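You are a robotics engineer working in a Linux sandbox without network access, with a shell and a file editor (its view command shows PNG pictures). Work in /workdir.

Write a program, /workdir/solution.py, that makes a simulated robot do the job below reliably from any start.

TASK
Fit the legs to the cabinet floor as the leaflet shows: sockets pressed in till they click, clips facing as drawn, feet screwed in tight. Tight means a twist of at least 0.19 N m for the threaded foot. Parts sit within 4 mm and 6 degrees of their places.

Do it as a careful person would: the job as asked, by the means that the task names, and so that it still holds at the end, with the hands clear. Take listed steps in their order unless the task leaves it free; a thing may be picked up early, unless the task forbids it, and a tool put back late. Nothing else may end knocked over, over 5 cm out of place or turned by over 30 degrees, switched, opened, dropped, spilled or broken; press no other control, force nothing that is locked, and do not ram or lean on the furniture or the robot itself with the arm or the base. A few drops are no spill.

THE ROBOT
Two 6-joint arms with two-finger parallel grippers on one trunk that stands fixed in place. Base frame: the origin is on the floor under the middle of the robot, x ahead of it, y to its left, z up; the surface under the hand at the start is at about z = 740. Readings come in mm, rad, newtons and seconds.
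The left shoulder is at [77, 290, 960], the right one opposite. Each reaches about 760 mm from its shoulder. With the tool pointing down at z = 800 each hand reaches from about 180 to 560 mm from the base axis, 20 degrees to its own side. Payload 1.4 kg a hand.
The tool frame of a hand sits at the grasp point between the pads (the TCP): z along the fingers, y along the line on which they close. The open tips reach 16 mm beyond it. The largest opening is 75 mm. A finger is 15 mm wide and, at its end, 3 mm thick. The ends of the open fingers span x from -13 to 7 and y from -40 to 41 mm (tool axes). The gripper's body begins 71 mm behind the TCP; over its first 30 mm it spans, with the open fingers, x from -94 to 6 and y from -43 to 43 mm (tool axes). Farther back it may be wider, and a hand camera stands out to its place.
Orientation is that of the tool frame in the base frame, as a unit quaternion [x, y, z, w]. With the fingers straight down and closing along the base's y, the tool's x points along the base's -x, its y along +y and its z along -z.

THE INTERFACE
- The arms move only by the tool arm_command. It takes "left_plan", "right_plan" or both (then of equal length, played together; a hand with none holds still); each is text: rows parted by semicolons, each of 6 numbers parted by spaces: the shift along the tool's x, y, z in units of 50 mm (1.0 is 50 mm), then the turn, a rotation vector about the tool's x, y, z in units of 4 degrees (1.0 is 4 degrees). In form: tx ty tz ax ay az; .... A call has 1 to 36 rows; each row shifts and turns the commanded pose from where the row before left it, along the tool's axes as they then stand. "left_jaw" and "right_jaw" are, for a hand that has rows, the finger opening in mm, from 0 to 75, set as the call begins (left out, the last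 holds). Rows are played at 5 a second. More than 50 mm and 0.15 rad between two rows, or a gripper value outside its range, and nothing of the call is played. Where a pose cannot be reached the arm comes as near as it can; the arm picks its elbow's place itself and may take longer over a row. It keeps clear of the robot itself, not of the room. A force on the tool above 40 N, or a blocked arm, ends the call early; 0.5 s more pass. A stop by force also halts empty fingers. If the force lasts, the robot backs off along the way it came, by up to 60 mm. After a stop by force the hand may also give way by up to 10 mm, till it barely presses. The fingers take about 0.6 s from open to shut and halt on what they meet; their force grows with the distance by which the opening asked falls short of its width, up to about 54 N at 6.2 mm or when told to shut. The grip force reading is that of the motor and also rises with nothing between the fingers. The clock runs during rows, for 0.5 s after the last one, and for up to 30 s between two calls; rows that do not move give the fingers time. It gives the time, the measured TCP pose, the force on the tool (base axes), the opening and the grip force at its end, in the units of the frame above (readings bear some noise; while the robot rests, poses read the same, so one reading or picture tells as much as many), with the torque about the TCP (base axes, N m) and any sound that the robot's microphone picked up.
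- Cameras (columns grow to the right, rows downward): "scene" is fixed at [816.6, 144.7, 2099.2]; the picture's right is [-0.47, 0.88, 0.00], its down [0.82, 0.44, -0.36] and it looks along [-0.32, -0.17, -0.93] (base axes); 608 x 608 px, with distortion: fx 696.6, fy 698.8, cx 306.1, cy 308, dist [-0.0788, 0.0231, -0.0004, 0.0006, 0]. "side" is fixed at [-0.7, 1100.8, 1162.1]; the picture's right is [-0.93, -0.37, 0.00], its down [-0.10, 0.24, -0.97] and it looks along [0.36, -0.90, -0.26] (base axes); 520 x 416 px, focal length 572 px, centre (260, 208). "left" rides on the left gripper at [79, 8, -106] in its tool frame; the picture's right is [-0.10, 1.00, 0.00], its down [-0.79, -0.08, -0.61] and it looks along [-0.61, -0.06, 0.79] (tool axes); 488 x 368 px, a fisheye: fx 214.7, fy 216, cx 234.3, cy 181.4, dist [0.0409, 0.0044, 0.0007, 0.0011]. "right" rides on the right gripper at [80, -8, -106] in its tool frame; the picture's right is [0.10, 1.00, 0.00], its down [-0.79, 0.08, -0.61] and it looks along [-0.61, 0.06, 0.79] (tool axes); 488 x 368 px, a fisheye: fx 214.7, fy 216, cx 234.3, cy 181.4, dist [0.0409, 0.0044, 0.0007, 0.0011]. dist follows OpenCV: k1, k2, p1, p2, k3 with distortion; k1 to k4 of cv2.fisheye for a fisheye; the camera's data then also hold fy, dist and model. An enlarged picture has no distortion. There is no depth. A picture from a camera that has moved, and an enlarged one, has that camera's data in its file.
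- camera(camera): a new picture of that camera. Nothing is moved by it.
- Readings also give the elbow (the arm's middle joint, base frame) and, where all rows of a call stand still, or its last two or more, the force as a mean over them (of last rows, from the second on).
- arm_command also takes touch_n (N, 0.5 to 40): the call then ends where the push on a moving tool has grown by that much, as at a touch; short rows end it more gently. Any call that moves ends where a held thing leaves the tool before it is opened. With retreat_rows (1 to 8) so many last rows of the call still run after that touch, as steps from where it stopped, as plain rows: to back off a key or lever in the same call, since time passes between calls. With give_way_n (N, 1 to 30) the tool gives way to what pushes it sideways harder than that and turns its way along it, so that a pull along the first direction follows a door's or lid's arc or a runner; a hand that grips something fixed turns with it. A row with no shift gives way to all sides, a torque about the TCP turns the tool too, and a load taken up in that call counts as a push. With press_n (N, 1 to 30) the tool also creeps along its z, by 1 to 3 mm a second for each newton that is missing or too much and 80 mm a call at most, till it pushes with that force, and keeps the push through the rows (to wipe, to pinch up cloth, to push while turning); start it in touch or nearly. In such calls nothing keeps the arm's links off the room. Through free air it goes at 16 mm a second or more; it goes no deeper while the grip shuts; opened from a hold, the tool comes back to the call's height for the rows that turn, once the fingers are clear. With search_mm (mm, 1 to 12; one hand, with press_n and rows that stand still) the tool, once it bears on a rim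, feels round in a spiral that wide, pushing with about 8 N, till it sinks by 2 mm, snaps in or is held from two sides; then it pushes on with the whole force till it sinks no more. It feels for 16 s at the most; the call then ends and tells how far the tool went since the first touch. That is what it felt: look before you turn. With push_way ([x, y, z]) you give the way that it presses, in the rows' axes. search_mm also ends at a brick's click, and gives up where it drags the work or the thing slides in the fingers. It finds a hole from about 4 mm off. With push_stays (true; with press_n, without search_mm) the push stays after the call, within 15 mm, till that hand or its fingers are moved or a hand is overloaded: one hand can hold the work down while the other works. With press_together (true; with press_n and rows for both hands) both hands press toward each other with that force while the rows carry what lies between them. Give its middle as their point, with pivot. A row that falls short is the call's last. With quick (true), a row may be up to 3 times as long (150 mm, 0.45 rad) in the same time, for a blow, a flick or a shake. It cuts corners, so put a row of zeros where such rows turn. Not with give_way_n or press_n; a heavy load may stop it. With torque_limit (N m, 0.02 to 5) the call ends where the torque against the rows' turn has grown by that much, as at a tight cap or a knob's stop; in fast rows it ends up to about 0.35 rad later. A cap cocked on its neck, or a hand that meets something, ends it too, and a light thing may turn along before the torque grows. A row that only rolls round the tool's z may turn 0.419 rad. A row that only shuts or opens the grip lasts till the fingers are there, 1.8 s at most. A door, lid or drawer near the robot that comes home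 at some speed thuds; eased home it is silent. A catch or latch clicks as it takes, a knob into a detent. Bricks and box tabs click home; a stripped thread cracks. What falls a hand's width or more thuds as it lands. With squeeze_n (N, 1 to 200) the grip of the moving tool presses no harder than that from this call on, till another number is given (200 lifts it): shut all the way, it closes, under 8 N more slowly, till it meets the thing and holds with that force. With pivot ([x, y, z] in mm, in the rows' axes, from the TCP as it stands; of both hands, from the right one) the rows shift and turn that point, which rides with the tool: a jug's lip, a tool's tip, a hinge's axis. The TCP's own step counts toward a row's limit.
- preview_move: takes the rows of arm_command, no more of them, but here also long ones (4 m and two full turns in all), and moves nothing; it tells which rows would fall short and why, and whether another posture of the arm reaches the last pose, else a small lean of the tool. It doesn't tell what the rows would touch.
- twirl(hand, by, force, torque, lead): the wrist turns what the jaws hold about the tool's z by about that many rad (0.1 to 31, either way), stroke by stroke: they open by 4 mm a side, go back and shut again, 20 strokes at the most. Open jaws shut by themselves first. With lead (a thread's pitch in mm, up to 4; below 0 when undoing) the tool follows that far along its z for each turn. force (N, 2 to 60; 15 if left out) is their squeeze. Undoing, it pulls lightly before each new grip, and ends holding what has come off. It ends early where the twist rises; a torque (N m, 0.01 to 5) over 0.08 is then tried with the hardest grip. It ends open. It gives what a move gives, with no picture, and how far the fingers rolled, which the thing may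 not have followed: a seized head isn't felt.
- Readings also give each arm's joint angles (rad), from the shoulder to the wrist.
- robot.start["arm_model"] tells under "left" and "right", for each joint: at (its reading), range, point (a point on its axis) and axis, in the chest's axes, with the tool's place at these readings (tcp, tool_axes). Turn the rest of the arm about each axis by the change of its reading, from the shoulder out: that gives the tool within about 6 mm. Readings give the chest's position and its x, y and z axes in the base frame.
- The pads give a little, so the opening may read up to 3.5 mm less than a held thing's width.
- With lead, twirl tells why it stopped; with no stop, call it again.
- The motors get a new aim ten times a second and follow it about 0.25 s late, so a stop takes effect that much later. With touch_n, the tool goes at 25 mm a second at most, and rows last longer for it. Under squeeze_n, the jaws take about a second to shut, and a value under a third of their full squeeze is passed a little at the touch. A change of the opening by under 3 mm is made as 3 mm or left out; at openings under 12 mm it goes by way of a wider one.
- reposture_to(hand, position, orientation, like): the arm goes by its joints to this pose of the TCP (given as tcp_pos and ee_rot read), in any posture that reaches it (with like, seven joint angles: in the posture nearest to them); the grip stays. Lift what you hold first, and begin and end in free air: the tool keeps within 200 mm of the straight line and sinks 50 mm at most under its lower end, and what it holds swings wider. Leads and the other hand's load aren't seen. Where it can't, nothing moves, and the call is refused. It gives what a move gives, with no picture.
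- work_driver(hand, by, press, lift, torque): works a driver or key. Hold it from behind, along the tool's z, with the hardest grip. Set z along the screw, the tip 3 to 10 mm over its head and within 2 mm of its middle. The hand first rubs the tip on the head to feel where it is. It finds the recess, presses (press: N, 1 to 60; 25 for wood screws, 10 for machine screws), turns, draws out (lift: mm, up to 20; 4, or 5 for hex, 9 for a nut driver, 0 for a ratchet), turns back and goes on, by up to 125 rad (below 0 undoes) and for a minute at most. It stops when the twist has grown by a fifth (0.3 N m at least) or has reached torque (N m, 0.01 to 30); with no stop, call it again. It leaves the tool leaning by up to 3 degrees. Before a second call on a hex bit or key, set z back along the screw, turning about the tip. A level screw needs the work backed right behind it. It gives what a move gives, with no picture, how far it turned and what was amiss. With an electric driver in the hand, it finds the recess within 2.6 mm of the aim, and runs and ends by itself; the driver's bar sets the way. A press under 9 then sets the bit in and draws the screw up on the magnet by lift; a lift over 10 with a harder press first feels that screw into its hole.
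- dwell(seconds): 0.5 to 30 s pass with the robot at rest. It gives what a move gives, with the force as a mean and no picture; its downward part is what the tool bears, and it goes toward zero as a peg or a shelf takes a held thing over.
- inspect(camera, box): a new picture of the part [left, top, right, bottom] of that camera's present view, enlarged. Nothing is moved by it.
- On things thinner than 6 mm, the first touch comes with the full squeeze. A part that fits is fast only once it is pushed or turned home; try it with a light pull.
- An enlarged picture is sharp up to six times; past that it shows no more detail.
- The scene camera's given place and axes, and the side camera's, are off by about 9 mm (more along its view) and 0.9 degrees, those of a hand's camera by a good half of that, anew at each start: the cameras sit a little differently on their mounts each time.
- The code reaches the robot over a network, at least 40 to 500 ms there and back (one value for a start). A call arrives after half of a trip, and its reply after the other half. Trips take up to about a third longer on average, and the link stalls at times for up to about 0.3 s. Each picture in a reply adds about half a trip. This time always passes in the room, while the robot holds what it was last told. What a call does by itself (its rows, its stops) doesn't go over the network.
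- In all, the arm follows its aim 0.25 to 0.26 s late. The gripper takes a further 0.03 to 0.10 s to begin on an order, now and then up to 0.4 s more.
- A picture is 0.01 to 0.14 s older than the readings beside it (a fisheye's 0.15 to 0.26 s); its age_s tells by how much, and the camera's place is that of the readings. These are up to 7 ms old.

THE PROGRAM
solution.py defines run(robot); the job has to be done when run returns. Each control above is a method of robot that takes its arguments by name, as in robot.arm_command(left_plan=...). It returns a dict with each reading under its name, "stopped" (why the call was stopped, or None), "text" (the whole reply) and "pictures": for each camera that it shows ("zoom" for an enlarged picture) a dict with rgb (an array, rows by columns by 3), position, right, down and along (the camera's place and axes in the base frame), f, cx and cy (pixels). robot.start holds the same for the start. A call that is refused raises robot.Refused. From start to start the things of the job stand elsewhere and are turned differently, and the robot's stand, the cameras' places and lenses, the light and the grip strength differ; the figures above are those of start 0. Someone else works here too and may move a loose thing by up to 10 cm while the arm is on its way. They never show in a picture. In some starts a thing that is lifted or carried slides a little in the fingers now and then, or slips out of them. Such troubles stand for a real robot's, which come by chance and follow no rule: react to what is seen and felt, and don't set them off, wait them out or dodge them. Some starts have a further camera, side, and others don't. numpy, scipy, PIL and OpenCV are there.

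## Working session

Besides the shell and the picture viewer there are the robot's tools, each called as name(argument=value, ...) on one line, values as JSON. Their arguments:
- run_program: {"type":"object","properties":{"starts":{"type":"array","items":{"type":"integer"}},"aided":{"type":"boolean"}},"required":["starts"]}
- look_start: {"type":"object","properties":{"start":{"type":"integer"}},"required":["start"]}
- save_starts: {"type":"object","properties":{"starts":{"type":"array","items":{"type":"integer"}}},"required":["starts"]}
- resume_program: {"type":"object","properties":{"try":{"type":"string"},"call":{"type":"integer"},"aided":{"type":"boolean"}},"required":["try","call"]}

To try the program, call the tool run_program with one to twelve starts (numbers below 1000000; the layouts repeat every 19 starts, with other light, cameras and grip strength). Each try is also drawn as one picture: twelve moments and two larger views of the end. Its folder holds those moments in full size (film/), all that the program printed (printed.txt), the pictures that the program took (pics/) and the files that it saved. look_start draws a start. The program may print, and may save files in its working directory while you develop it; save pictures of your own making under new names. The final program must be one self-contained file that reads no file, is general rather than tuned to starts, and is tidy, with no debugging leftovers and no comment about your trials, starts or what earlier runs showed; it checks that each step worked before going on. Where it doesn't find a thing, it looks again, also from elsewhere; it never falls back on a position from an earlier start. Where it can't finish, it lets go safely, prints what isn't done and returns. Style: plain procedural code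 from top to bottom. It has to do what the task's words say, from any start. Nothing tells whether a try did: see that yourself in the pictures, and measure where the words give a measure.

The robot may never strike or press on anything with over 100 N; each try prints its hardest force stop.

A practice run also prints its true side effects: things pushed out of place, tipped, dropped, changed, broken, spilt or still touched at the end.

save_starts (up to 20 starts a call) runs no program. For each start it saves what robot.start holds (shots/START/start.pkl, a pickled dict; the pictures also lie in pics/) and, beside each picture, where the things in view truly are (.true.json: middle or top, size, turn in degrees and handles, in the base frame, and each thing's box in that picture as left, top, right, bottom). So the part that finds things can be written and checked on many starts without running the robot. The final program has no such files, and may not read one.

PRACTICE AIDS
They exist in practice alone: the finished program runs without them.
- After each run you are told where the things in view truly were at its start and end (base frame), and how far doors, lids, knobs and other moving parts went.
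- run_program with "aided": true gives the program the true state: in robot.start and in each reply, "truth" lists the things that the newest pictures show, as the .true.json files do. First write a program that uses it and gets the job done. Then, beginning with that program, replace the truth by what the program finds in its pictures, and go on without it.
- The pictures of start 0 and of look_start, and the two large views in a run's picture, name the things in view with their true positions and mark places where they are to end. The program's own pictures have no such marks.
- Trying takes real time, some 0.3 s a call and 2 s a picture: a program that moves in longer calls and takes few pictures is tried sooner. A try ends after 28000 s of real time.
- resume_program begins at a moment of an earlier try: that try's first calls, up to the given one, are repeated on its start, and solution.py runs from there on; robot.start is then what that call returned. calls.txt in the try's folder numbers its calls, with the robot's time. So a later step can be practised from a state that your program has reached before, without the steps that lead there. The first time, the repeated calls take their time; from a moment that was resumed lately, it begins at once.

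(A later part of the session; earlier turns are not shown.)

View /workdir/v/scenes0.png

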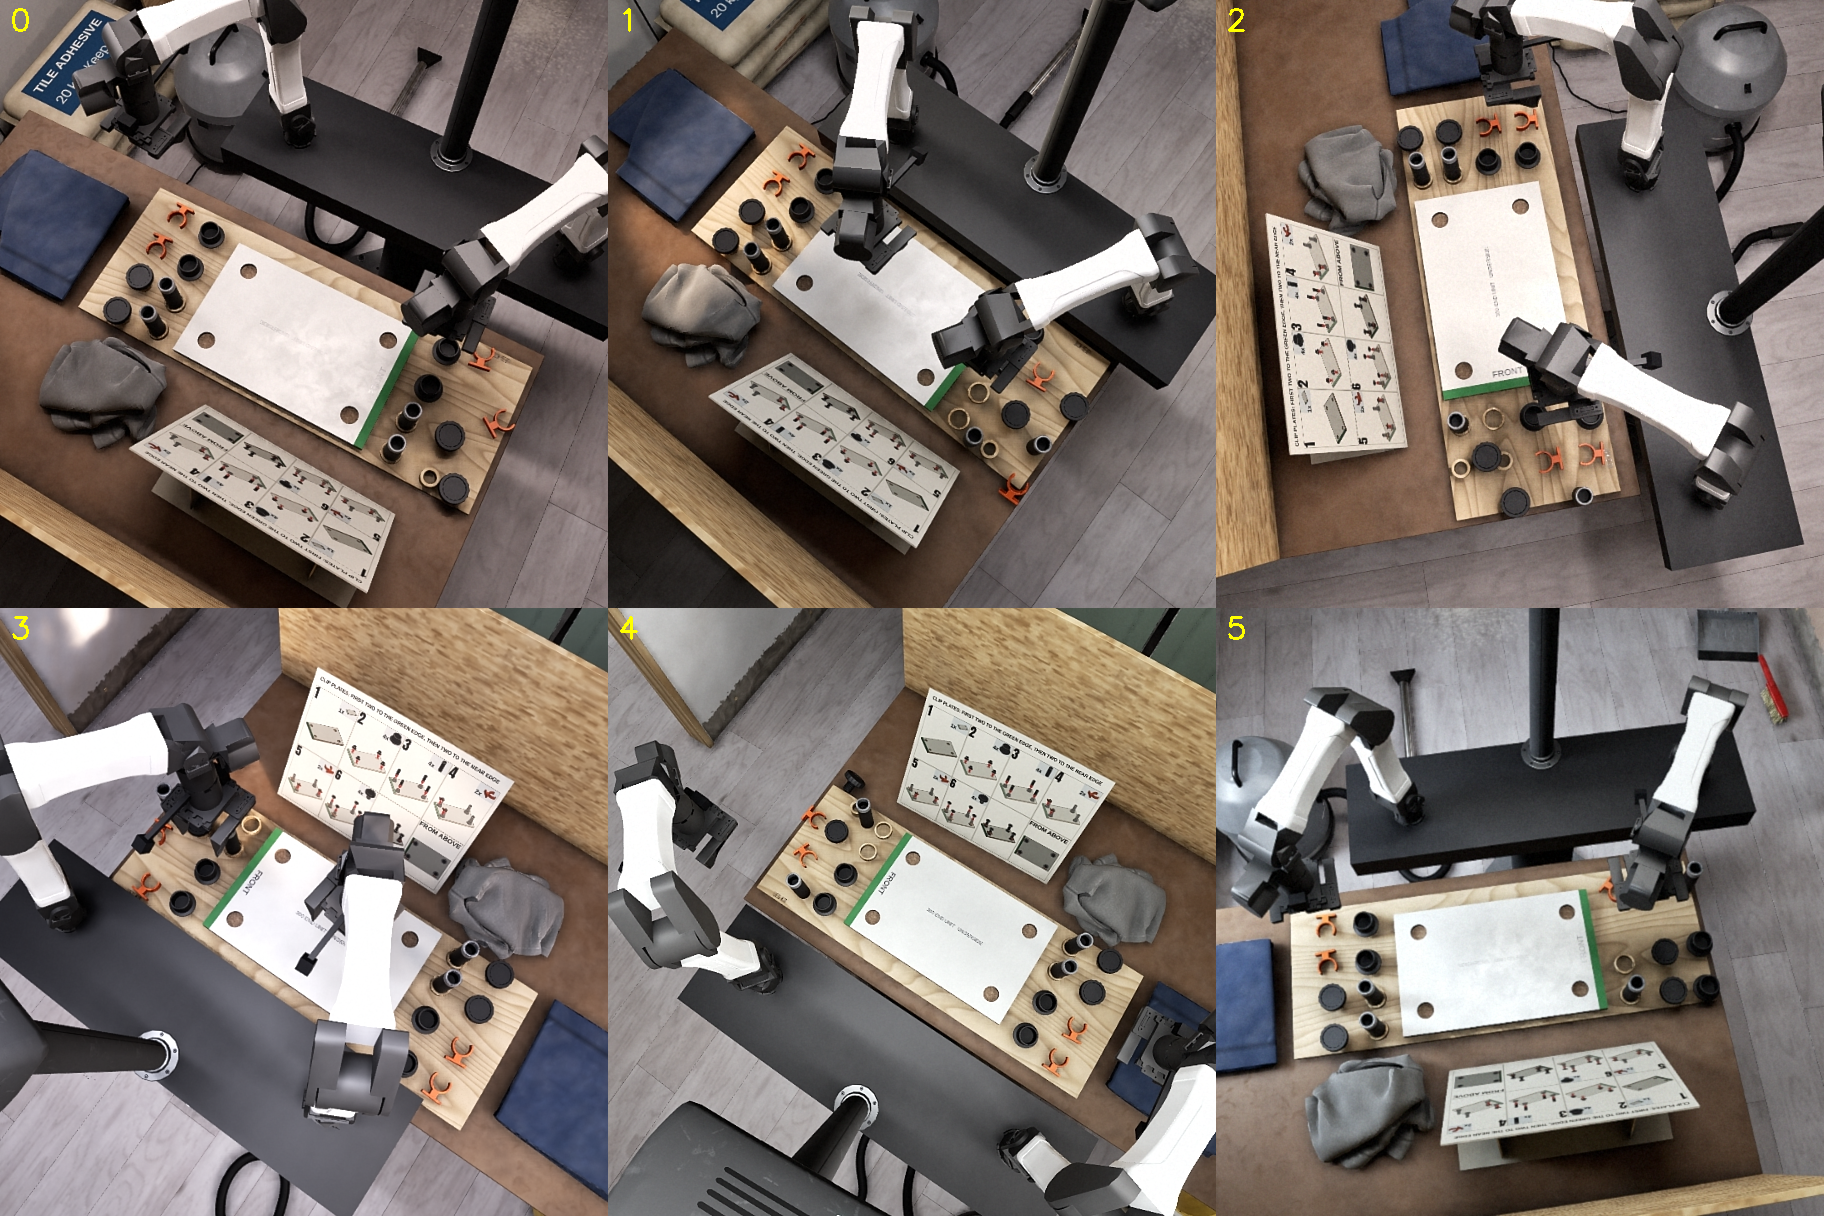

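View /workdir/v/scenes1.png

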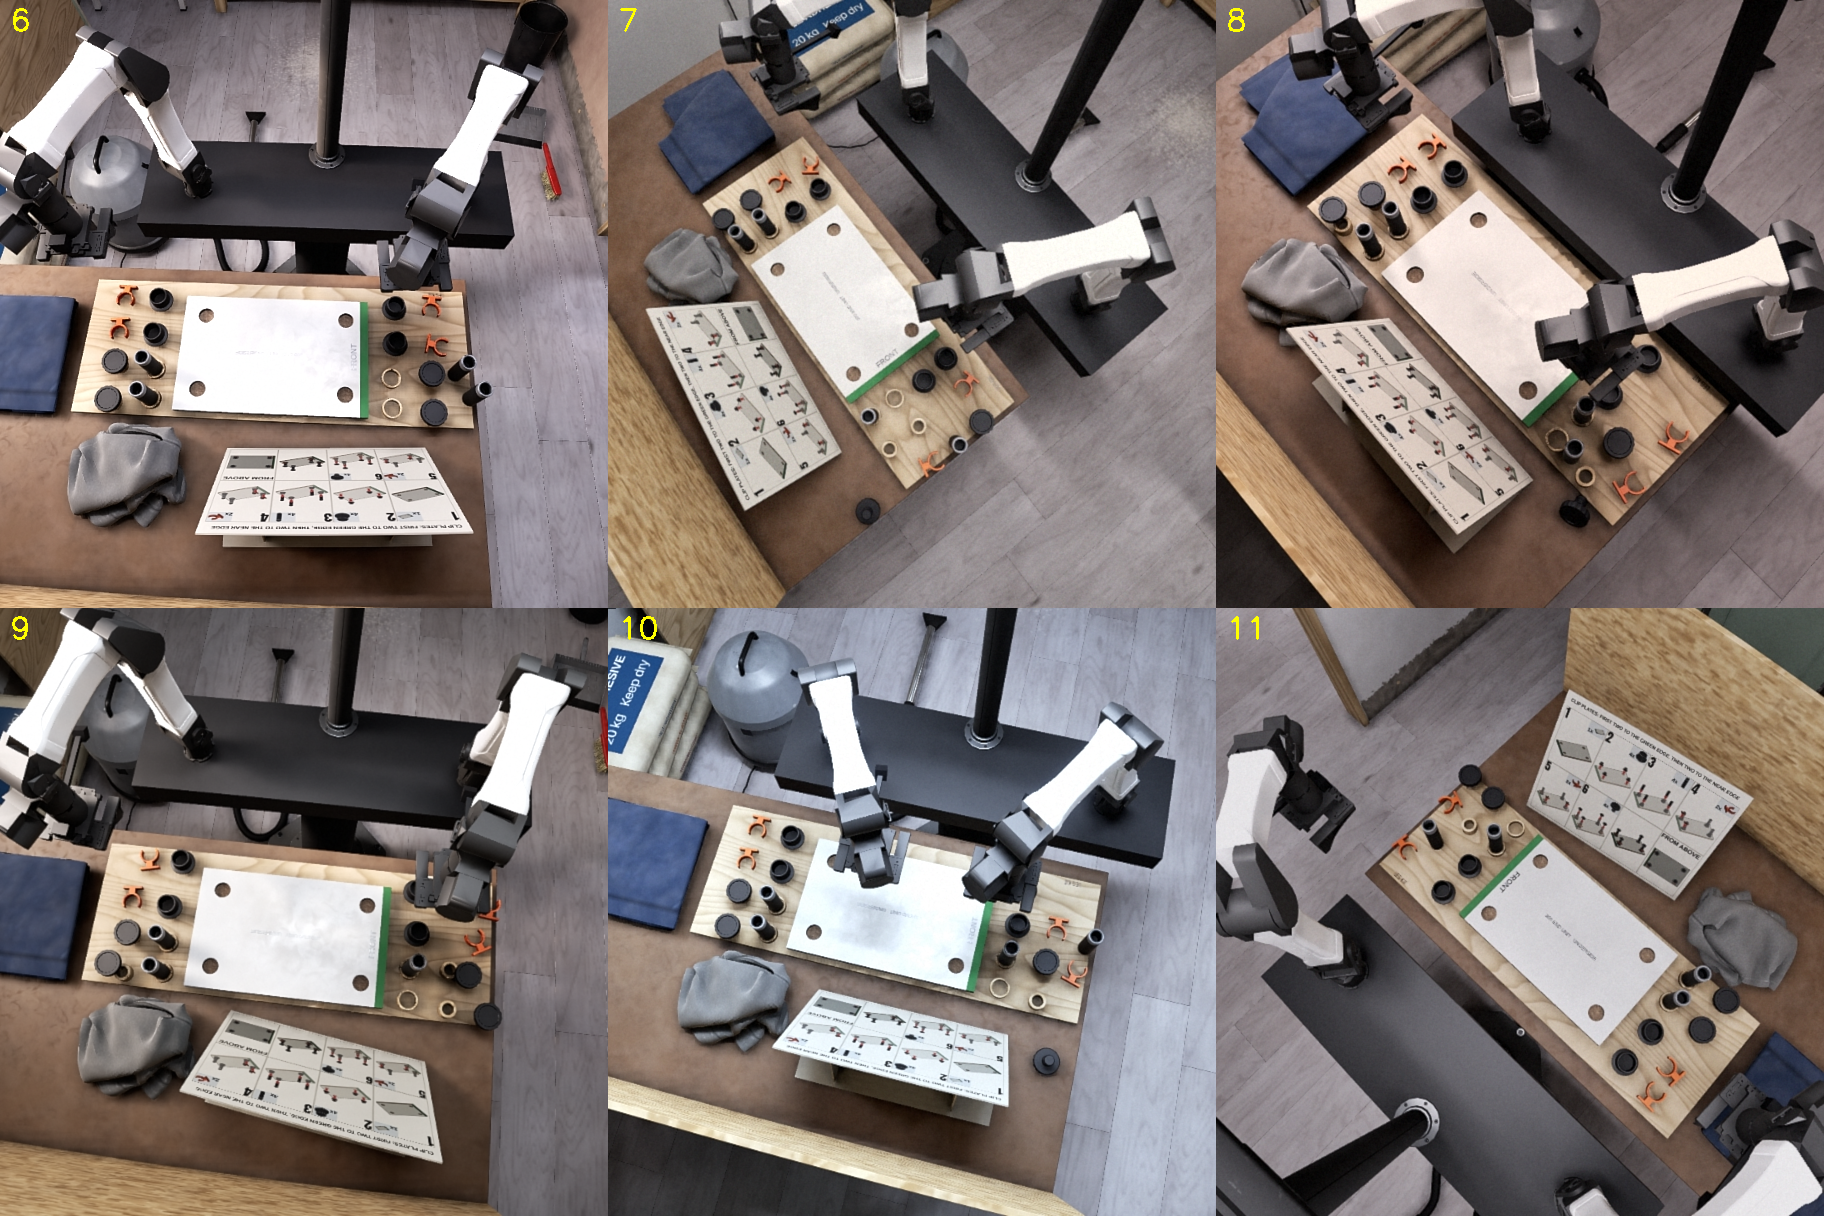

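View /workdir/v/scenes2.png

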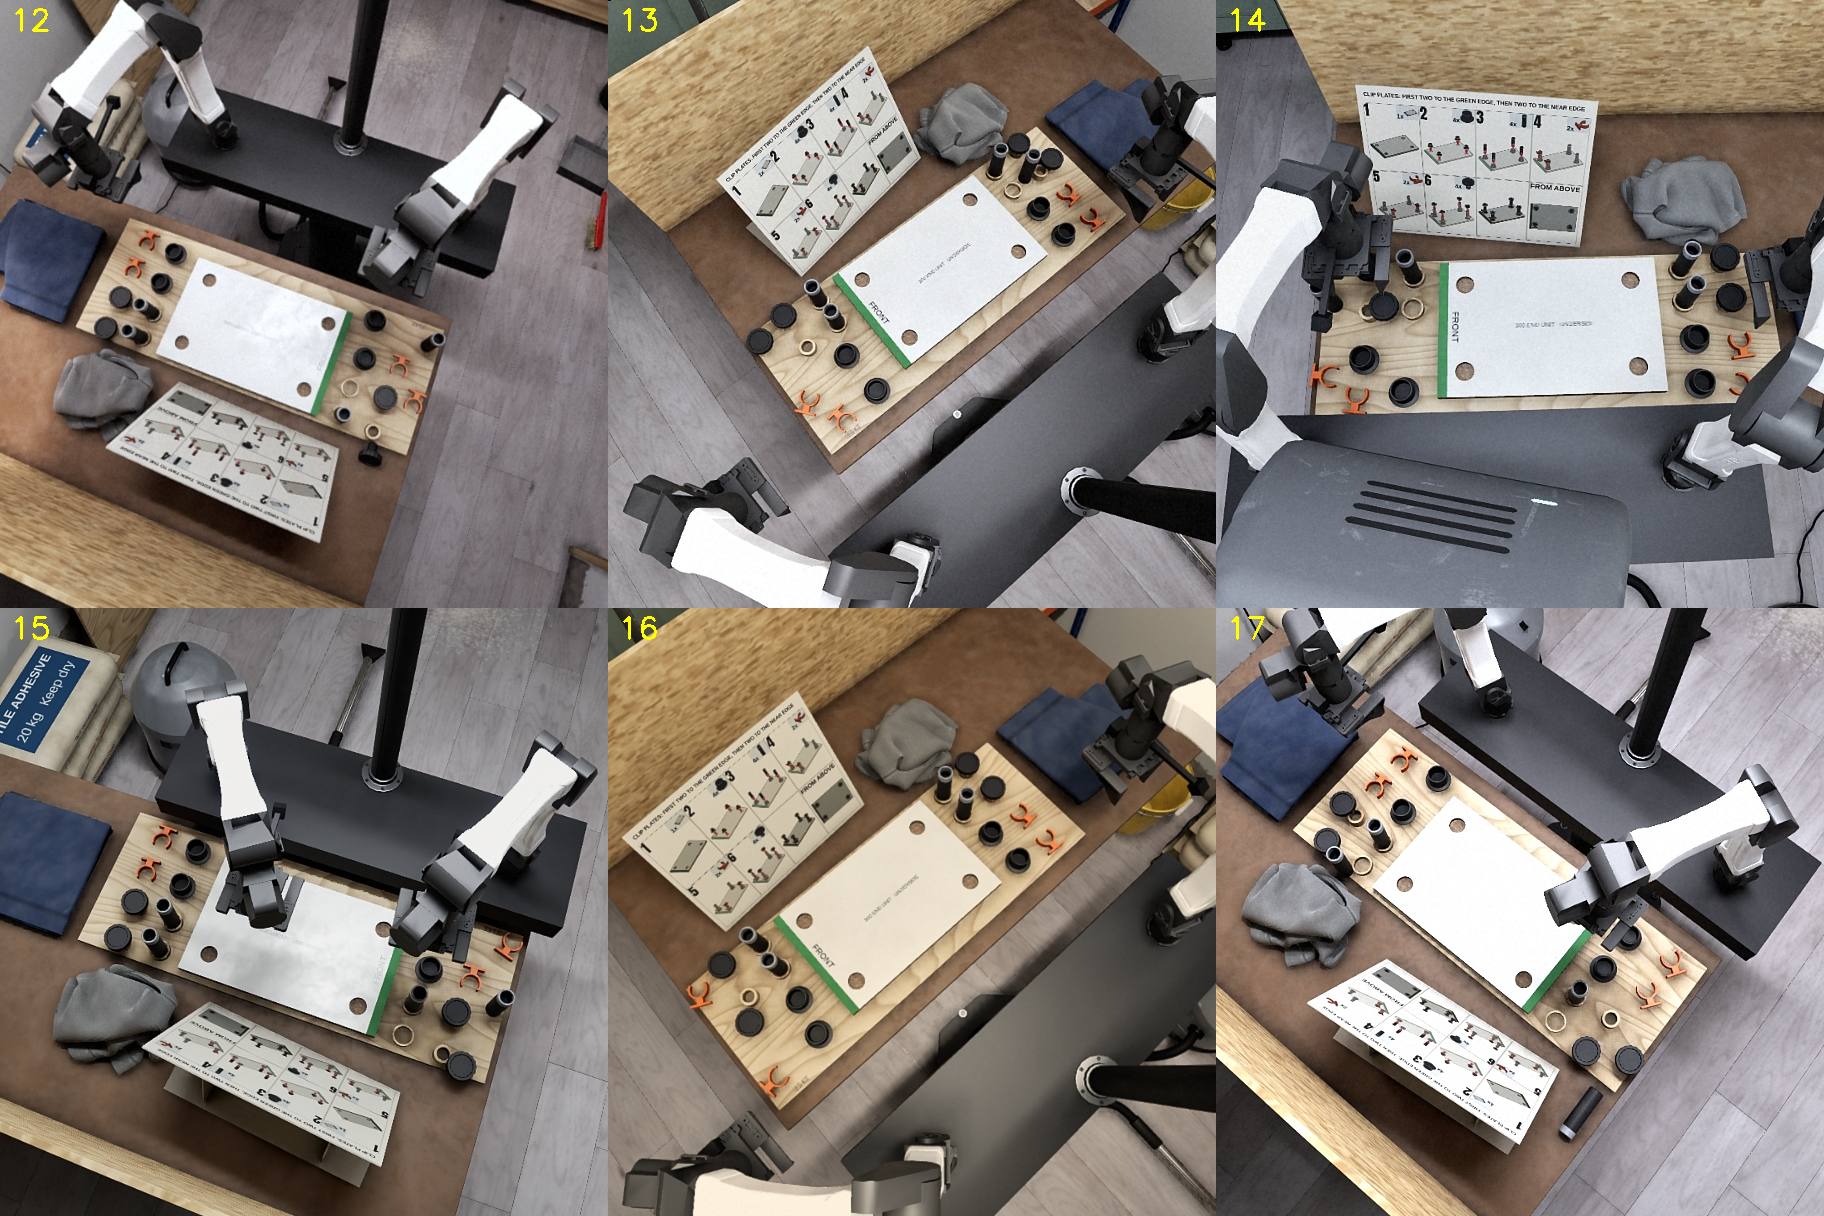

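```bash
cd /workdir && cat > tr.py <<'E'
import json,glob
def truth(i):
    T={}
    for f in glob.glob(f'shots/{i}/pics/*.true.json'):
        for t in json.load(open(f))['things']:
            T[(t['name'],tuple(t['centre']))]=t
    return [T[k] for k in sorted(T)]
if __name__=='__main__':
  for i in range(19):
    print(i,' | '.join(f"{t['name'].split()[1][0]} {t['centre'][0]:.0f},{t['centre'][1]:.0f}"+(f" y{t['yaw']:.0f}" if 'clip' in t['name'] else '')+(f" TILT{t['tilt']} z{t['foot_top_z']}" if t['tilt'] or t['foot_top_z'][0]!=752 else '') for t in truth(i)))
E
python3 tr.py
cat > solution.py <<'E'
def run(robot):
    r = robot.inspect(camera="scene", box=[130, 80, 400, 250])
    print(r["text"], {k: v for k, v in r["pictures"]["zoom"].items() if k != "rgb"}, r["pictures"]["zoom"]["rgb"].shape)
    for b in ([140,100,260,175],[260,105,380,180],[150,168,265,245],[255,170,370,250],[305,178,375,245],[440,230,560,410],[90,240,230,420]):
        robot.inspect(camera="scene", box=b)
E
```

```text
0 c 291,235 y98 | c 302,-465 y-92 | c 385,-466 y-84 | c 397,316 y53 | s 315,-377 | s 315,167 | s 400,-377 | s 400,167 | t 478,-367 | t 478,157 | t 544,-367 | t 544,157 | f 472,-450 | f 472,240 | f 555,-450 | f 557,286
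1 c 202,-465 y-92 | c 275,237 y97 | c 285,-466 y-84 | c 485,324 y93 TILT28 z[740.0, 774.0] | s 215,-377 | s 215,167 | s 300,-377 | s 300,167 | t 378,-367 | t 396,309 | t 444,-367 | t 461,200 | f 289,322 | f 372,-450 | f 372,240 | f 455,-450
2 c 252,-515 y-92 | c 252,206 y-96 | c 335,-516 y-84 | c 335,204 y-88 | s 243,133 | s 265,-427 | s 350,-427 | s 350,117 | t 289,279 | t 428,-417 | t 494,-417 | t 494,107 | f 413,270 | f 422,-500 | f 452,178 | f 505,-500
3 c 202,-465 y-92 | c 202,256 y-96 | c 285,-466 y-84 | c 315,315 y96 | s 205,-385 | s 215,167 | s 300,-377 | s 300,167 | t 374,319 | t 378,-367 | t 378,157 | t 444,-367 | f 372,-450 | f 372,240 | f 455,-450 | f 566,292 TILT180 z[740.0, 784.0]
4 c 252,-315 y-92 | c 335,-316 y-84 | c 339,428 y160 | c 429,469 y176 | s 265,-227 | s 265,317 | s 350,-227 | s 350,317 | t 262,380 | t 428,-217 | t 491,353 | t 494,-217 | f 422,-300 | f 422,390 | f 505,-300 | f 553,444 TILT60 z[715.0, 804.0]
5 c 252,-515 y-92 | c 259,114 y-47 | c 271,200 y-172 | c 335,-516 y-84 | s 265,-427 | s 350,-427 | s 409,272 | s 504,265 | t 274,273 | t 428,-417 | t 494,-417 | t 494,107 | f 422,-500 | f 422,190 | f 505,-500 | f 505,190
6 c 302,-465 y-92 | c 302,256 y-96 | c 385,-466 y-84 | c 399,262 y-13 | s 315,-377 | s 315,167 | s 400,-377 | s 400,167 | t 463,300 | t 478,-367 | t 517,329 | t 544,-367 | f 472,-450 | f 472,240 | f 555,-450 | f 555,240
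7 c 344,-404 y143 | c 376,283 y-76 | c 435,-416 y-84 | c 550,373 y78 | s 365,-327 | s 377,207 | s 450,-315 | s 450,217 | t 477,371 | t 528,-317 | t 594,-317 | t 594,207 | f 404,369 | f 522,-400 | f 605,-400 | f 728,370 TILT180 z[740.0, 784.0]
8 c 202,-465 y-92 | c 285,-466 y-84 | c 286,304 y106 | c 409,308 y76 | s 215,-377 | s 215,167 | s 300,-377 | s 318,164 | t 378,-367 | t 378,157 | t 444,-367 | t 445,195 | f 372,-450 | f 372,240 | f 451,-479 | f 503,269 TILT59 z[724.0, 796.0]
9 c 294,-394 y103 | c 325,377 y83 | c 385,-416 y-84 | c 403,351 y119 | s 294,-316 | s 306,210 | s 400,-327 | s 400,217 | t 327,287 | t 478,-317 | t 478,207 | t 544,-317 | f 472,-400 | f 482,325 | f 542,-428 | f 563,368
10 c 252,-465 y-92 | c 335,-466 y-84 | c 335,254 y-88 | c 426,309 y73 | s 265,-377 | s 265,167 | s 350,-377 | s 350,167 | t 363,322 | t 427,158 | t 428,-367 | t 494,-367 | f 422,-450 | f 422,240 | f 505,-450 | f 622,285 TILT180 z[740.0, 784.0]
11 c 302,-315 y-92 | c 331,466 y173 | c 367,-311 y-7 | c 485,470 y70 | s 315,-227 | s 315,317 | s 400,-227 | s 400,317 | t 390,419 | t 478,-217 | t 479,307 | t 544,-217 | f 472,-300 | f 555,-300 | f 555,390 | f 560,472
12 c 352,-415 y-92 | c 435,-416 y-84 | c 435,304 y-88 | c 504,363 y-93 | s 351,211 | s 365,-327 | s 450,-327 | s 450,217 | t 364,353 | t 528,-317 | t 594,-317 | t 594,207 | f 522,-400 | f 522,290 | f 605,-400 | f 651,303 TILT60 z[715.0, 805.0]
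13 c 352,-465 y-92 | c 355,272 y99 | c 426,310 y-141 | c 435,-466 y-84 | s 354,180 | s 365,-377 | s 450,-377 | s 454,185 | t 528,157 | t 537,-416 | t 594,-367 | t 594,157 | f 524,-483 | f 590,312 | f 605,-450 | f 605,240
14 c 202,256 y-96 | c 207,-463 y-30 | c 250,320 y175 | c 285,-466 y-84 | s 215,-377 | s 215,167 | s 278,244 | s 300,-377 | t 378,-367 | t 392,312 | t 444,-367 | t 444,157 | f 372,-450 | f 374,206 | f 455,-450 | f 455,240
15 c 196,360 y71 | c 202,-415 y-92 | c 285,-416 y-84 | c 285,304 y-88 | s 212,252 | s 215,-327 | s 300,-327 | s 300,217 | t 332,363 | t 378,-317 | t 378,207 | t 444,-317 | f 372,-400 | f 372,290 | f 455,-400 | f 470,327
16 c 352,-315 y-92 | c 359,456 y-173 | c 435,-316 y-84 | c 597,468 y-116 | s 365,-227 | s 370,331 | s 450,-227 | s 450,317 | t 528,-217 | t 528,307 | t 594,-217 | t 594,307 | f 475,417 | f 522,-300 | f 605,-300 | f 605,390
17 c 251,323 y147 | c 252,-415 y-92 | c 335,-416 y-84 | c 335,321 y143 | s 243,-319 | s 265,217 | s 350,-327 | s 350,217 | t 428,-317 | t 428,207 | t 524,-339 | t 602,356 TILT90 z[733.0, 778.0] | f 422,-432 | f 466,366 | f 505,-400 | f 505,290
18 c 202,-365 y-92 | c 202,356 y-96 | c 275,-361 y118 | c 300,416 y11 | s 208,-284 | s 215,267 | s 300,-277 | s 330,252 TILT1 z[752.0, 794.0] | t 377,402 | t 378,-267 | t 444,-267 | t 444,257 | f 280,349 | f 375,-382 | f 447,392 | f 455,-350
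```

run_program(starts=[14], aided=true)

```text
start 14: the program ran to its end; ended at 3 s after 8 calls; force stops 0; side effects: none; picture: runs/002_start14/film.png
truly, at the start (base frame, mm): leg tube middle [392.0, 312.0, 804.0], turned -91.0 degrees; leg tube middle [378.0, -367.0, 804.0], turned -90.0 degrees; leg tube middle [444.0, 157.0, 804.0], turned -90.0 degrees; leg tube middle [444.0, -367.0, 804.0], turned -90.0 degrees; kickboard clip middle [202.0, 256.0, 759.0], turned -96.0 degrees; kickboard clip middle [207.0, -463.0, 759.0], turned -30.0 degrees; kickboard clip middle [250.0, 320.0, 759.0], turned 175.0 degrees; kickboard clip middle [285.0, -466.0, 759.0], turned -84.0 degrees; leg socket middle [215.0, 167.0, 772.0], turned -90.0 degrees; threaded foot middle [374.0, 206.0, 774.0], turned -91.0 degrees; leg socket middle [215.0, -377.0, 772.0], turned -90.0 degrees; threaded foot middle [372.0, -450.0, 774.0], turned -90.0 degrees; leg socket middle [278.0, 244.0, 772.0], turned 80.0 degrees; threaded foot middle [455.0, 240.0, 774.0], turned -90.0 degrees; leg socket middle [300.0, -377.0, 772.0], turned -90.0 degrees; threaded foot middle [455.0, -450.0, 774.0], turned -90.0 degrees
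truly, at the end (base frame, mm): leg tube middle [392.0, 312.0, 804.0], turned -91.0 degrees; leg tube middle [378.0, -367.0, 804.0], turned -90.0 degrees; leg tube middle [444.0, 157.0, 804.0], turned -90.0 degrees; leg tube middle [444.0, -367.0, 804.0], turned -90.0 degrees; kickboard clip middle [202.0, 256.0, 759.0], turned -96.0 degrees; kickboard clip middle [207.0, -463.0, 759.0], turned -30.0 degrees; kickboard clip middle [250.0, 320.0, 759.0], turned 175.0 degrees; kickboard clip middle [285.0, -466.0, 759.0], turned -84.0 degrees; leg socket middle [215.0, 167.0, 772.0], turned -90.0 degrees; threaded foot middle [374.0, 206.0, 774.0], turned -91.0 degrees; leg socket middle [215.0, -377.0, 772.0], turned -90.0 degrees; threaded foot middle [372.0, -450.0, 774.0], turned -90.0 degrees; leg socket middle [278.0, 244.0, 772.0], turned 80.0 degrees; threaded foot middle [455.0, 240.0, 774.0], turned -90.0 degrees; leg socket middle [300.0, -377.0, 772.0], turned -90.0 degrees; threaded foot middle [455.0, -450.0, 774.0], turned -90.0 degrees
2.21 times; it has an f, cx and cy of its own {'position': array([  13.6,  -56.6, 1800.1]), 'right': array([-0.0128, -0.9999,  0.    ]), 'down': array([-0.9454,  0.0121, -0.3256]), 'along': array([ 0.3255, -0.0042, -0.9455]), 'f': 1267.0, 'cx': 397.3, 'cy': 624.2, 'age_s': 0.061} (608, 608, 3)
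```

```bash
cd /workdir && ls -R runs/002_start14 | head -60; cat runs/002_start14/calls.txt; cat > mont.py <<'E'
import sys,cv2,numpy as np
def mont(files,out,cols=3,size=None,labels=True):
    ims=[cv2.imread(f) if isinstance(f,str) else f for f in files]
    if size: ims=[cv2.resize(i,None,fx=size/i.shape[1],fy=size/i.shape[1],interpolation=cv2.INTER_AREA if size<i.shape[1] else cv2.INTER_CUBIC) for i in ims]
    h=max(i.shape[0] for i in ims);w=max(i.shape[1] for i in ims)
    rows=(len(ims)+cols-1)//cols
    M=np.zeros((rows*h,min(cols,len(ims))*w,3),np.uint8)
    for k,i in enumerate(ims):
        i=i.copy()
        if labels and isinstance(files[k],str): cv2.putText(i,files[k].split('/')[-1][:-4],(4,14),0,0.5,(0,255,255),1)
        M[k//cols*h:k//cols*h+i.shape[0],k%cols*w:k%cols*w+i.shape[1]]=i
    cv2.imwrite(out,M)
if __name__=='__main__':
    mont(sys.argv[4:],sys.argv[1],int(sys.argv[2]),int(sys.argv[3]) or None)
E
python3 mont.py v/m.png 3 0 runs/002_start14/pics/00[2-7]*zoom.png
```

```text
runs/002_start14:
calls.txt
film
film.png
pics
printed.txt
solution.py

runs/002_start14/film:
00_0s.png
01_0s.png
02_0s.png
03_0s.png
04_0s.png
05_0s.png
06_3s.png
07_3s.png
08_3s.png
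09_3s.png
10_3s.png
11_3s.png

runs/002_start14/pics:
000_left.json
000_left.png
000_right.json
000_right.png
000_scene.json
000_scene.png
000_side.json
000_side.png
001_zoom.json
001_zoom.png
002_zoom.json
002_zoom.png
003_zoom.json
003_zoom.png
004_zoom.json
004_zoom.png
005_zoom.json
005_zoom.png
006_zoom.json
006_zoom.png
007_zoom.json
007_zoom.png
008_zoom.json
008_zoom.png
1 0.2 s inspect
2 0.5 s inspect
3 1.0 s inspect
4 1.3 s inspect
5 1.7 s inspect
6 2.1 s inspect
7 2.5 s inspect
8 2.8 s inspect
```

View /workdir/v/m.png

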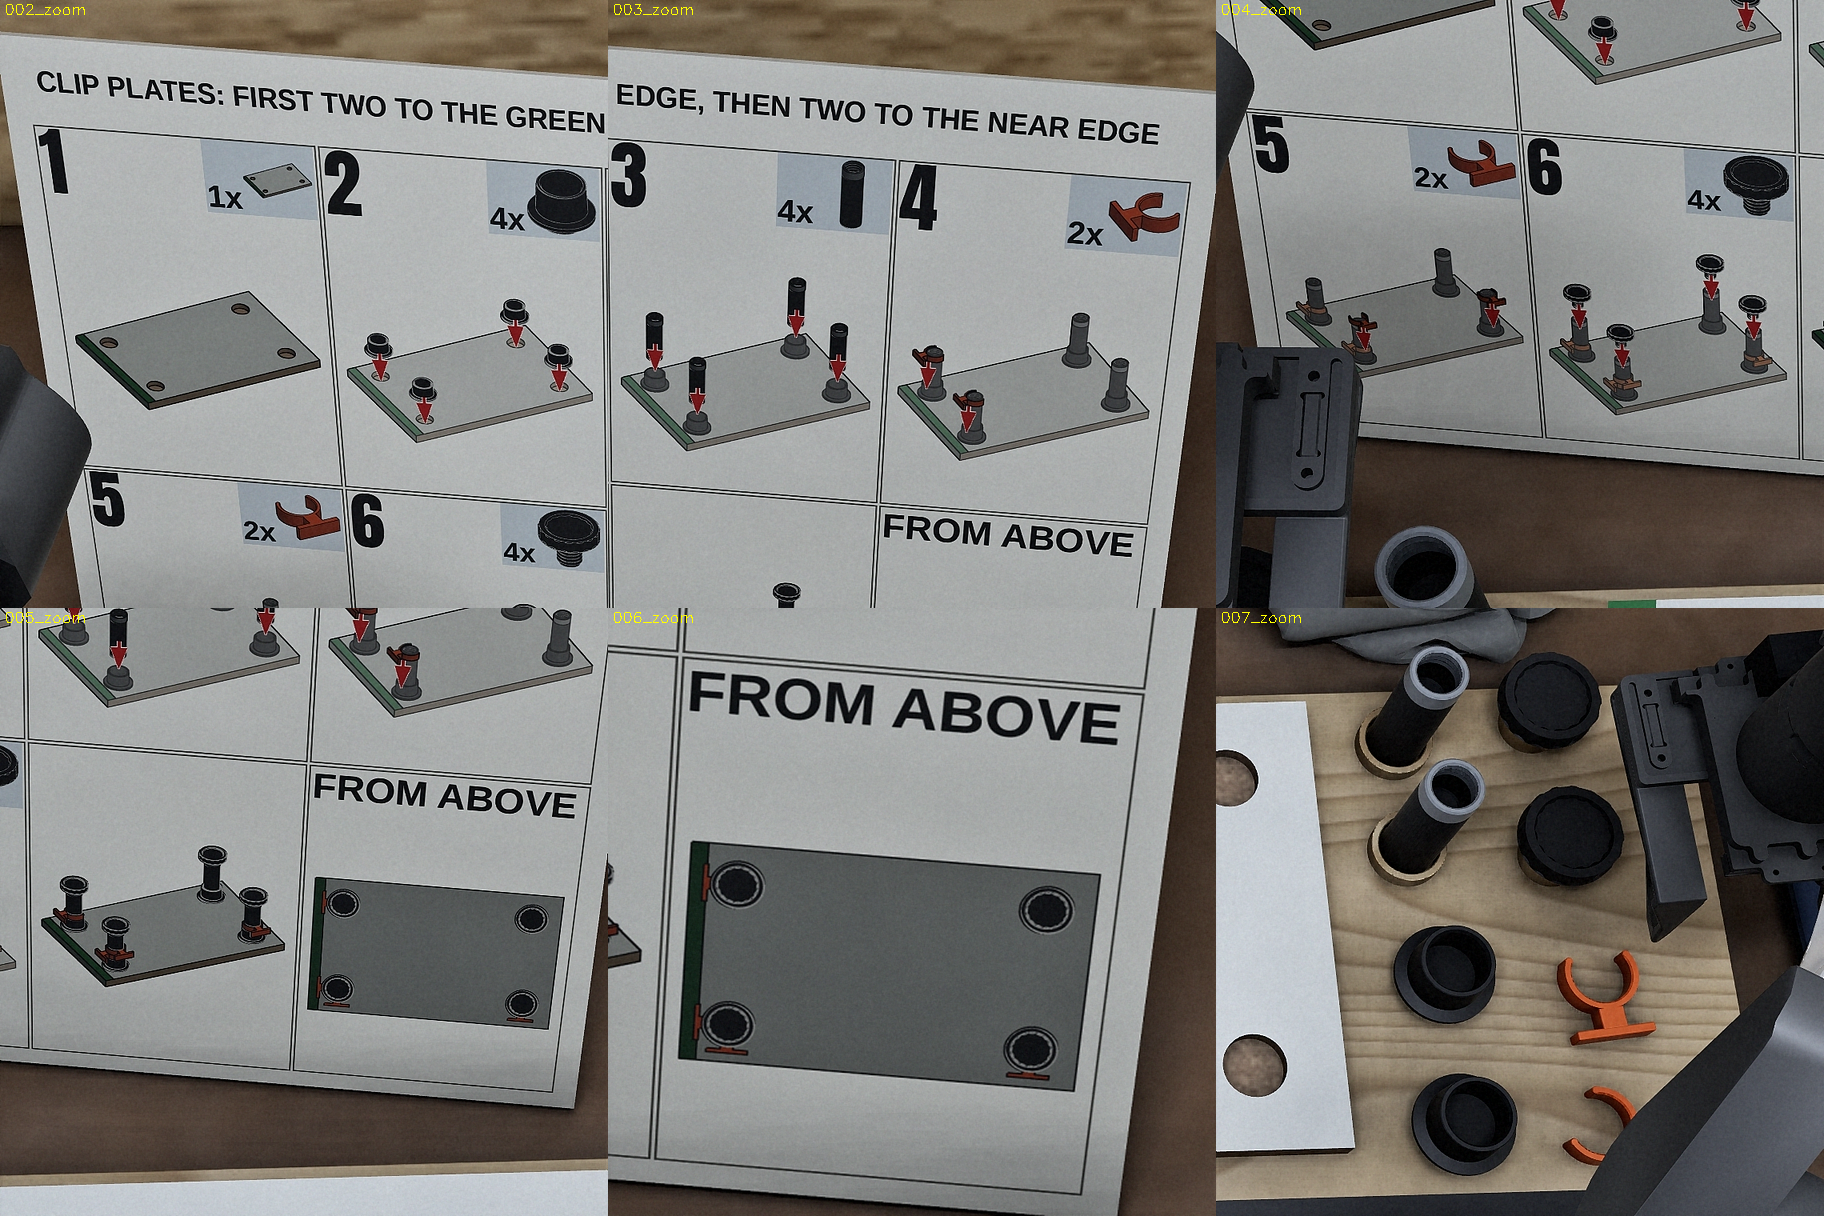

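look_start(start=17)

```text
clock: 0.0
left_tcp_pos: [295.9, 154.0, 1011.5]
left_ee_rot: [0.003, 1.0, -0.007, 0.002]
left_wrist_force: [-0.1, 0.2, 0.2]
left_torque: [-0.01, -0.02, -0.01]
left_gripper_width: 75.1
left_grip_force: 0.1
left_joint angles: [0.476, 0.166, 0.0, 1.52, 1.447, 1.56, 0.469]
left_elbow: [115.9, 271.0, 1220.2]
right_tcp_pos: [277.8, -438.8, 1016.7]
right_ee_rot: [0.005, 1.0, -0.002, -0.007]
right_wrist_force: [1.5, 0.6, -0.4]
right_torque: [0.0, 0.0, 0.02]
right_gripper_width: 75.1
right_grip_force: 0.1
right_joint angles: [-0.483, 0.11, 0.0, 1.566, 1.477, 1.581, -0.473]
right_elbow: [103.0, -323.0, 1222.1]
chest position: [-0.2, -0.0, 959.9]
chest axes: [[1.0, 0.0, 0.0], [0.0, 1.0, 0.0], [0.0, 0.0, 1.0]]
pictures: runs/003_start17/pics/000_scene.png, runs/003_start17/pics/000_right.png, runs/003_start17/pics/000_left.png, runs/003_start17/pics/000_side.png
```

View /workdir/runs/002_start14/film.png

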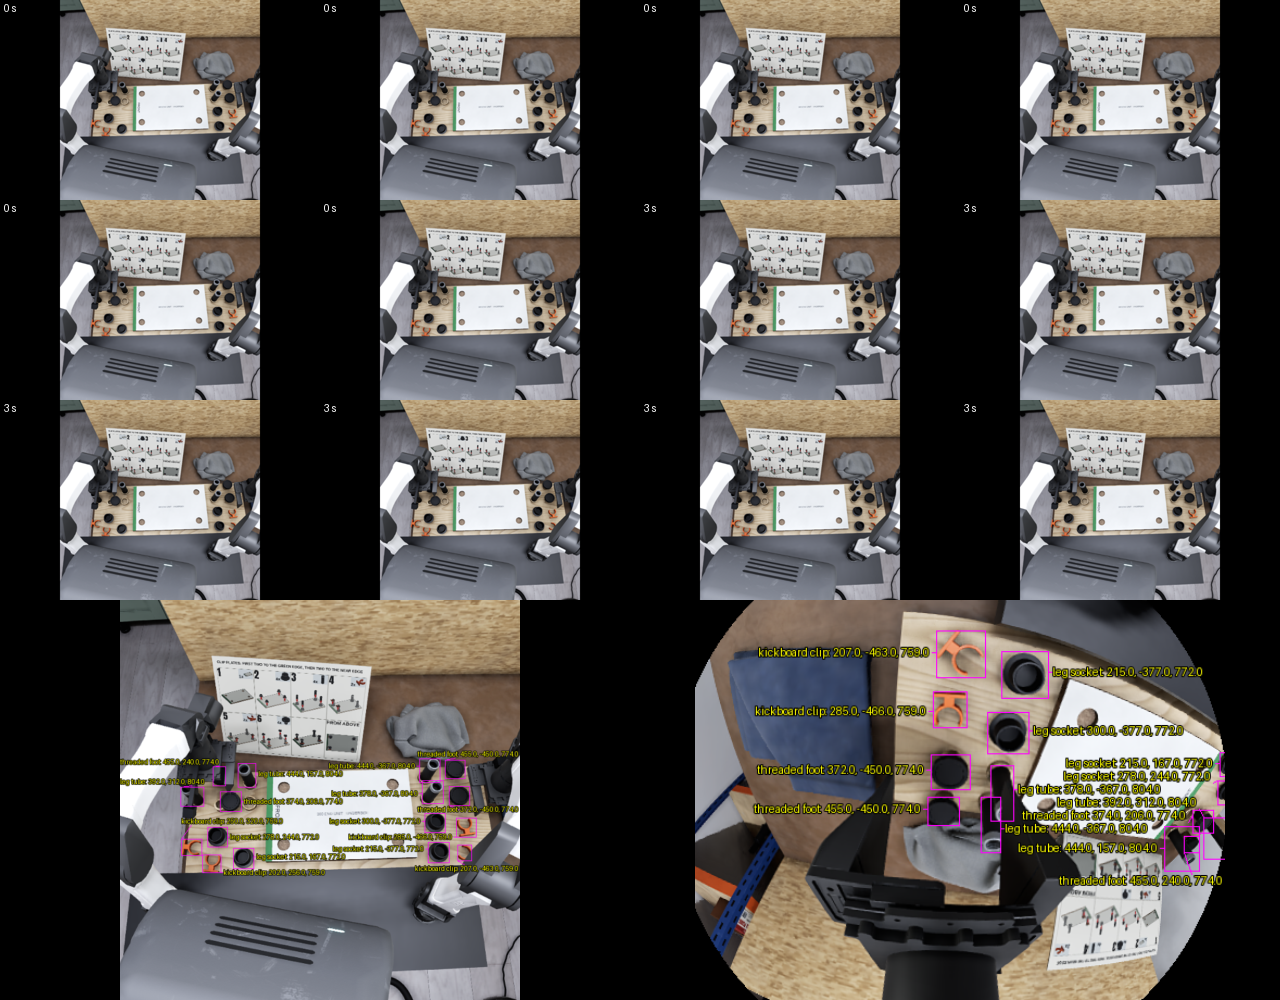

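save_starts(starts=[19,20,21,22,23,24,25,26,27,28,29,30,31,32,33,34,35,36,37])

```text
shots/19: start.pkl, pics/000_scene.true.json, pics/000_right.true.json, pics/000_left.true.json, pics/000_side.true.json
shots/20: start.pkl, pics/000_scene.true.json, pics/000_right.true.json, pics/000_left.true.json, pics/000_side.true.json
shots/21: start.pkl, pics/000_scene.true.json, pics/000_right.true.json, pics/000_left.true.json, pics/000_side.true.json
shots/22: start.pkl, pics/000_scene.true.json, pics/000_right.true.json, pics/000_left.true.json, pics/000_side.true.json
shots/23: start.pkl, pics/000_scene.true.json, pics/000_right.true.json, pics/000_left.true.json, pics/000_side.true.json
shots/24: start.pkl, pics/000_scene.true.json, pics/000_right.true.json, pics/000_left.true.json, pics/000_side.true.json
shots/25: start.pkl, pics/000_scene.true.json, pics/000_right.true.json, pics/000_left.true.json, pics/000_side.true.json
shots/26: start.pkl, pics/000_scene.true.json, pics/000_right.true.json, pics/000_left.true.json, pics/000_side.true.json
shots/27: start.pkl, pics/000_scene.true.json, pics/000_right.true.json, pics/000_left.true.json, pics/000_side.true.json
shots/28: start.pkl, pics/000_scene.true.json, pics/000_right.true.json, pics/000_left.true.json, pics/000_side.true.json
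shots/29: start.pkl, pics/000_scene.true.json, pics/000_right.true.json, pics/000_left.true.json, pics/000_side.true.json
shots/30: start.pkl, pics/000_scene.true.json, pics/000_right.true.json, pics/000_left.true.json, pics/000_side.true.json
shots/31: start.pkl, pics/000_scene.true.json, pics/000_right.true.json, pics/000_left.true.json, pics/000_side.true.json
shots/32: start.pkl, pics/000_scene.true.json, pics/000_right.true.json, pics/000_left.true.json, pics/000_side.true.json
shots/33: start.pkl, pics/000_scene.true.json, pics/000_right.true.json, pics/000_left.true.json, pics/000_side.true.json
shots/34: start.pkl, pics/000_scene.true.json, pics/000_right.true.json, pics/000_left.true.json, pics/000_side.true.json
shots/35: start.pkl, pics/000_scene.true.json, pics/000_right.true.json, pics/000_left.true.json, pics/000_side.true.json
shots/36: start.pkl, pics/000_scene.true.json, pics/000_right.true.json, pics/000_left.true.json, pics/000_side.true.json
shots/37: start.pkl, pics/000_scene.true.json, pics/000_right.true.json, pics/000_left.true.json, pics/000_side.true.json
```

```bash
cd /workdir && python3 -c "
from tr import *
import pickle
for i in range(19,38):
    a=truth(i);b=truth(i-19)
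    s=pickle.load(open(f'shots/{i}/start.pkl','rb'));P=s['pictures']
    print(i,len(a),len(b),[t['centre'] for t in a]==[t['centre'] for t in b],list(P),P['scene']['position'],P['scene']['f'],P['left']['f'],P['left']['cx'],P['left']['cy'],P['left']['rgb'].shape, P['side']['position'] if 'side' in P else '')
"
```

```text
19 16 16 True ['scene', 'right', 'left', 'side'] [ 592.9  170.7 1786.5] 542.1 214.7 234.3 181.4 (368, 488, 3) [  41.4  738.6 1143.8]
20 16 16 True ['scene', 'right', 'left', 'side'] [ 583.  -260.4 1777.4] 534.6 214.7 234.3 181.4 (368, 488, 3) [ -67.  -824.8 1284.3]
21 16 16 True ['scene', 'right', 'left', 'side'] [ 145.3 -172.5 1848.8] 443.6 214.7 234.3 181.4 (368, 488, 3) [ -18.3 -956.3 1161.6]
22 16 16 True ['scene', 'right', 'left', 'side'] [ 736.7  221.9 2094.4] 715.5 214.7 234.3 181.4 (368, 488, 3) [ 151.7  779.3 1209.6]
23 16 16 False ['scene', 'right', 'left', 'side'] [ 116.5  302.6 1820.6] 490.7 214.7 234.3 181.4 (368, 488, 3) [-295.6 -608.4 1229.1]
24 16 16 True ['scene', 'right', 'left', 'side'] [ 473.3   99.6 1822.1] 516.2 214.7 234.3 181.4 (368, 488, 3) [-158.2 1047.  1187.2]
25 16 16 False ['scene', 'right', 'left', 'side'] [ 638.1   55.5 1799.7] 480.6 214.7 234.3 181.4 (368, 488, 3) [  74.6  755.8 1133.9]
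26 16 16 True ['scene', 'right', 'left', 'side'] [ 119.4  343.9 2143.3] 649.1 214.7 234.3 181.4 (368, 488, 3) [ 292.9  911.7 1094.1]
27 16 16 True ['scene', 'right', 'left', 'side'] [ 498.   -62.4 2187.8] 706.2 214.7 234.3 181.4 (368, 488, 3) [ -71.6 1060.5 1314.8]
28 16 16 False ['scene', 'right', 'left', 'side'] [  66.2  -42.6 1825.1] 447.7 214.7 234.3 181.4 (368, 488, 3) [  591.8 -1211.3  1345.3]
29 16 16 True ['scene', 'right', 'left', 'side'] [ 680.5 -239.6 1789.2] 552.0 214.7 234.3 181.4 (368, 488, 3) [ -360.2 -1010.7  1382.6]
30 16 16 True ['scene', 'right', 'left', 'side'] [  45.3  -47.  2165. ] 660.3 214.7 234.3 181.4 (368, 488, 3) [ 936.8 -638.1 1231.8]
31 16 16 True ['scene', 'right', 'left', 'side'] [ 537.4  150.6 1835.8] 431.0 214.7 234.3 181.4 (368, 488, 3) [  83.8  820.2 1140.3]
32 16 16 True ['scene', 'right', 'left', 'side'] [ 192.6 -129.  1859.1] 438.6 214.7 234.3 181.4 (368, 488, 3) [ 437.2 -943.6 1250.4]
33 16 16 True ['scene', 'right', 'left', 'side'] [ 661.3  186.  2106.7] 636.9 214.7 234.3 181.4 (368, 488, 3) [ 120.6 1151.1 1158.8]
34 16 16 True ['scene', 'right', 'left', 'side'] [ 627.2  326.5 2091.8] 719.1 214.7 234.3 181.4 (368, 488, 3) [ 215.   841.4 1172.1]
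35 16 16 True ['scene', 'right', 'left', 'side'] [ 166.6  217.8 1828.2] 503.2 214.7 234.3 181.4 (368, 488, 3) [ 787.5  910.7 1165.2]
36 16 16 True ['scene', 'right', 'left', 'side'] [ 470.5  215.6 2177.8] 662.9 214.7 234.3 181.4 (368, 488, 3) [-198.7  598.5 1276.9]
37 16 16 True ['scene', 'right', 'left', 'side'] [ 415.9  317.9 2145.8] 714.5 214.7 234.3 181.4 (368, 488, 3) [ 147.9  859.  1237.4]
```

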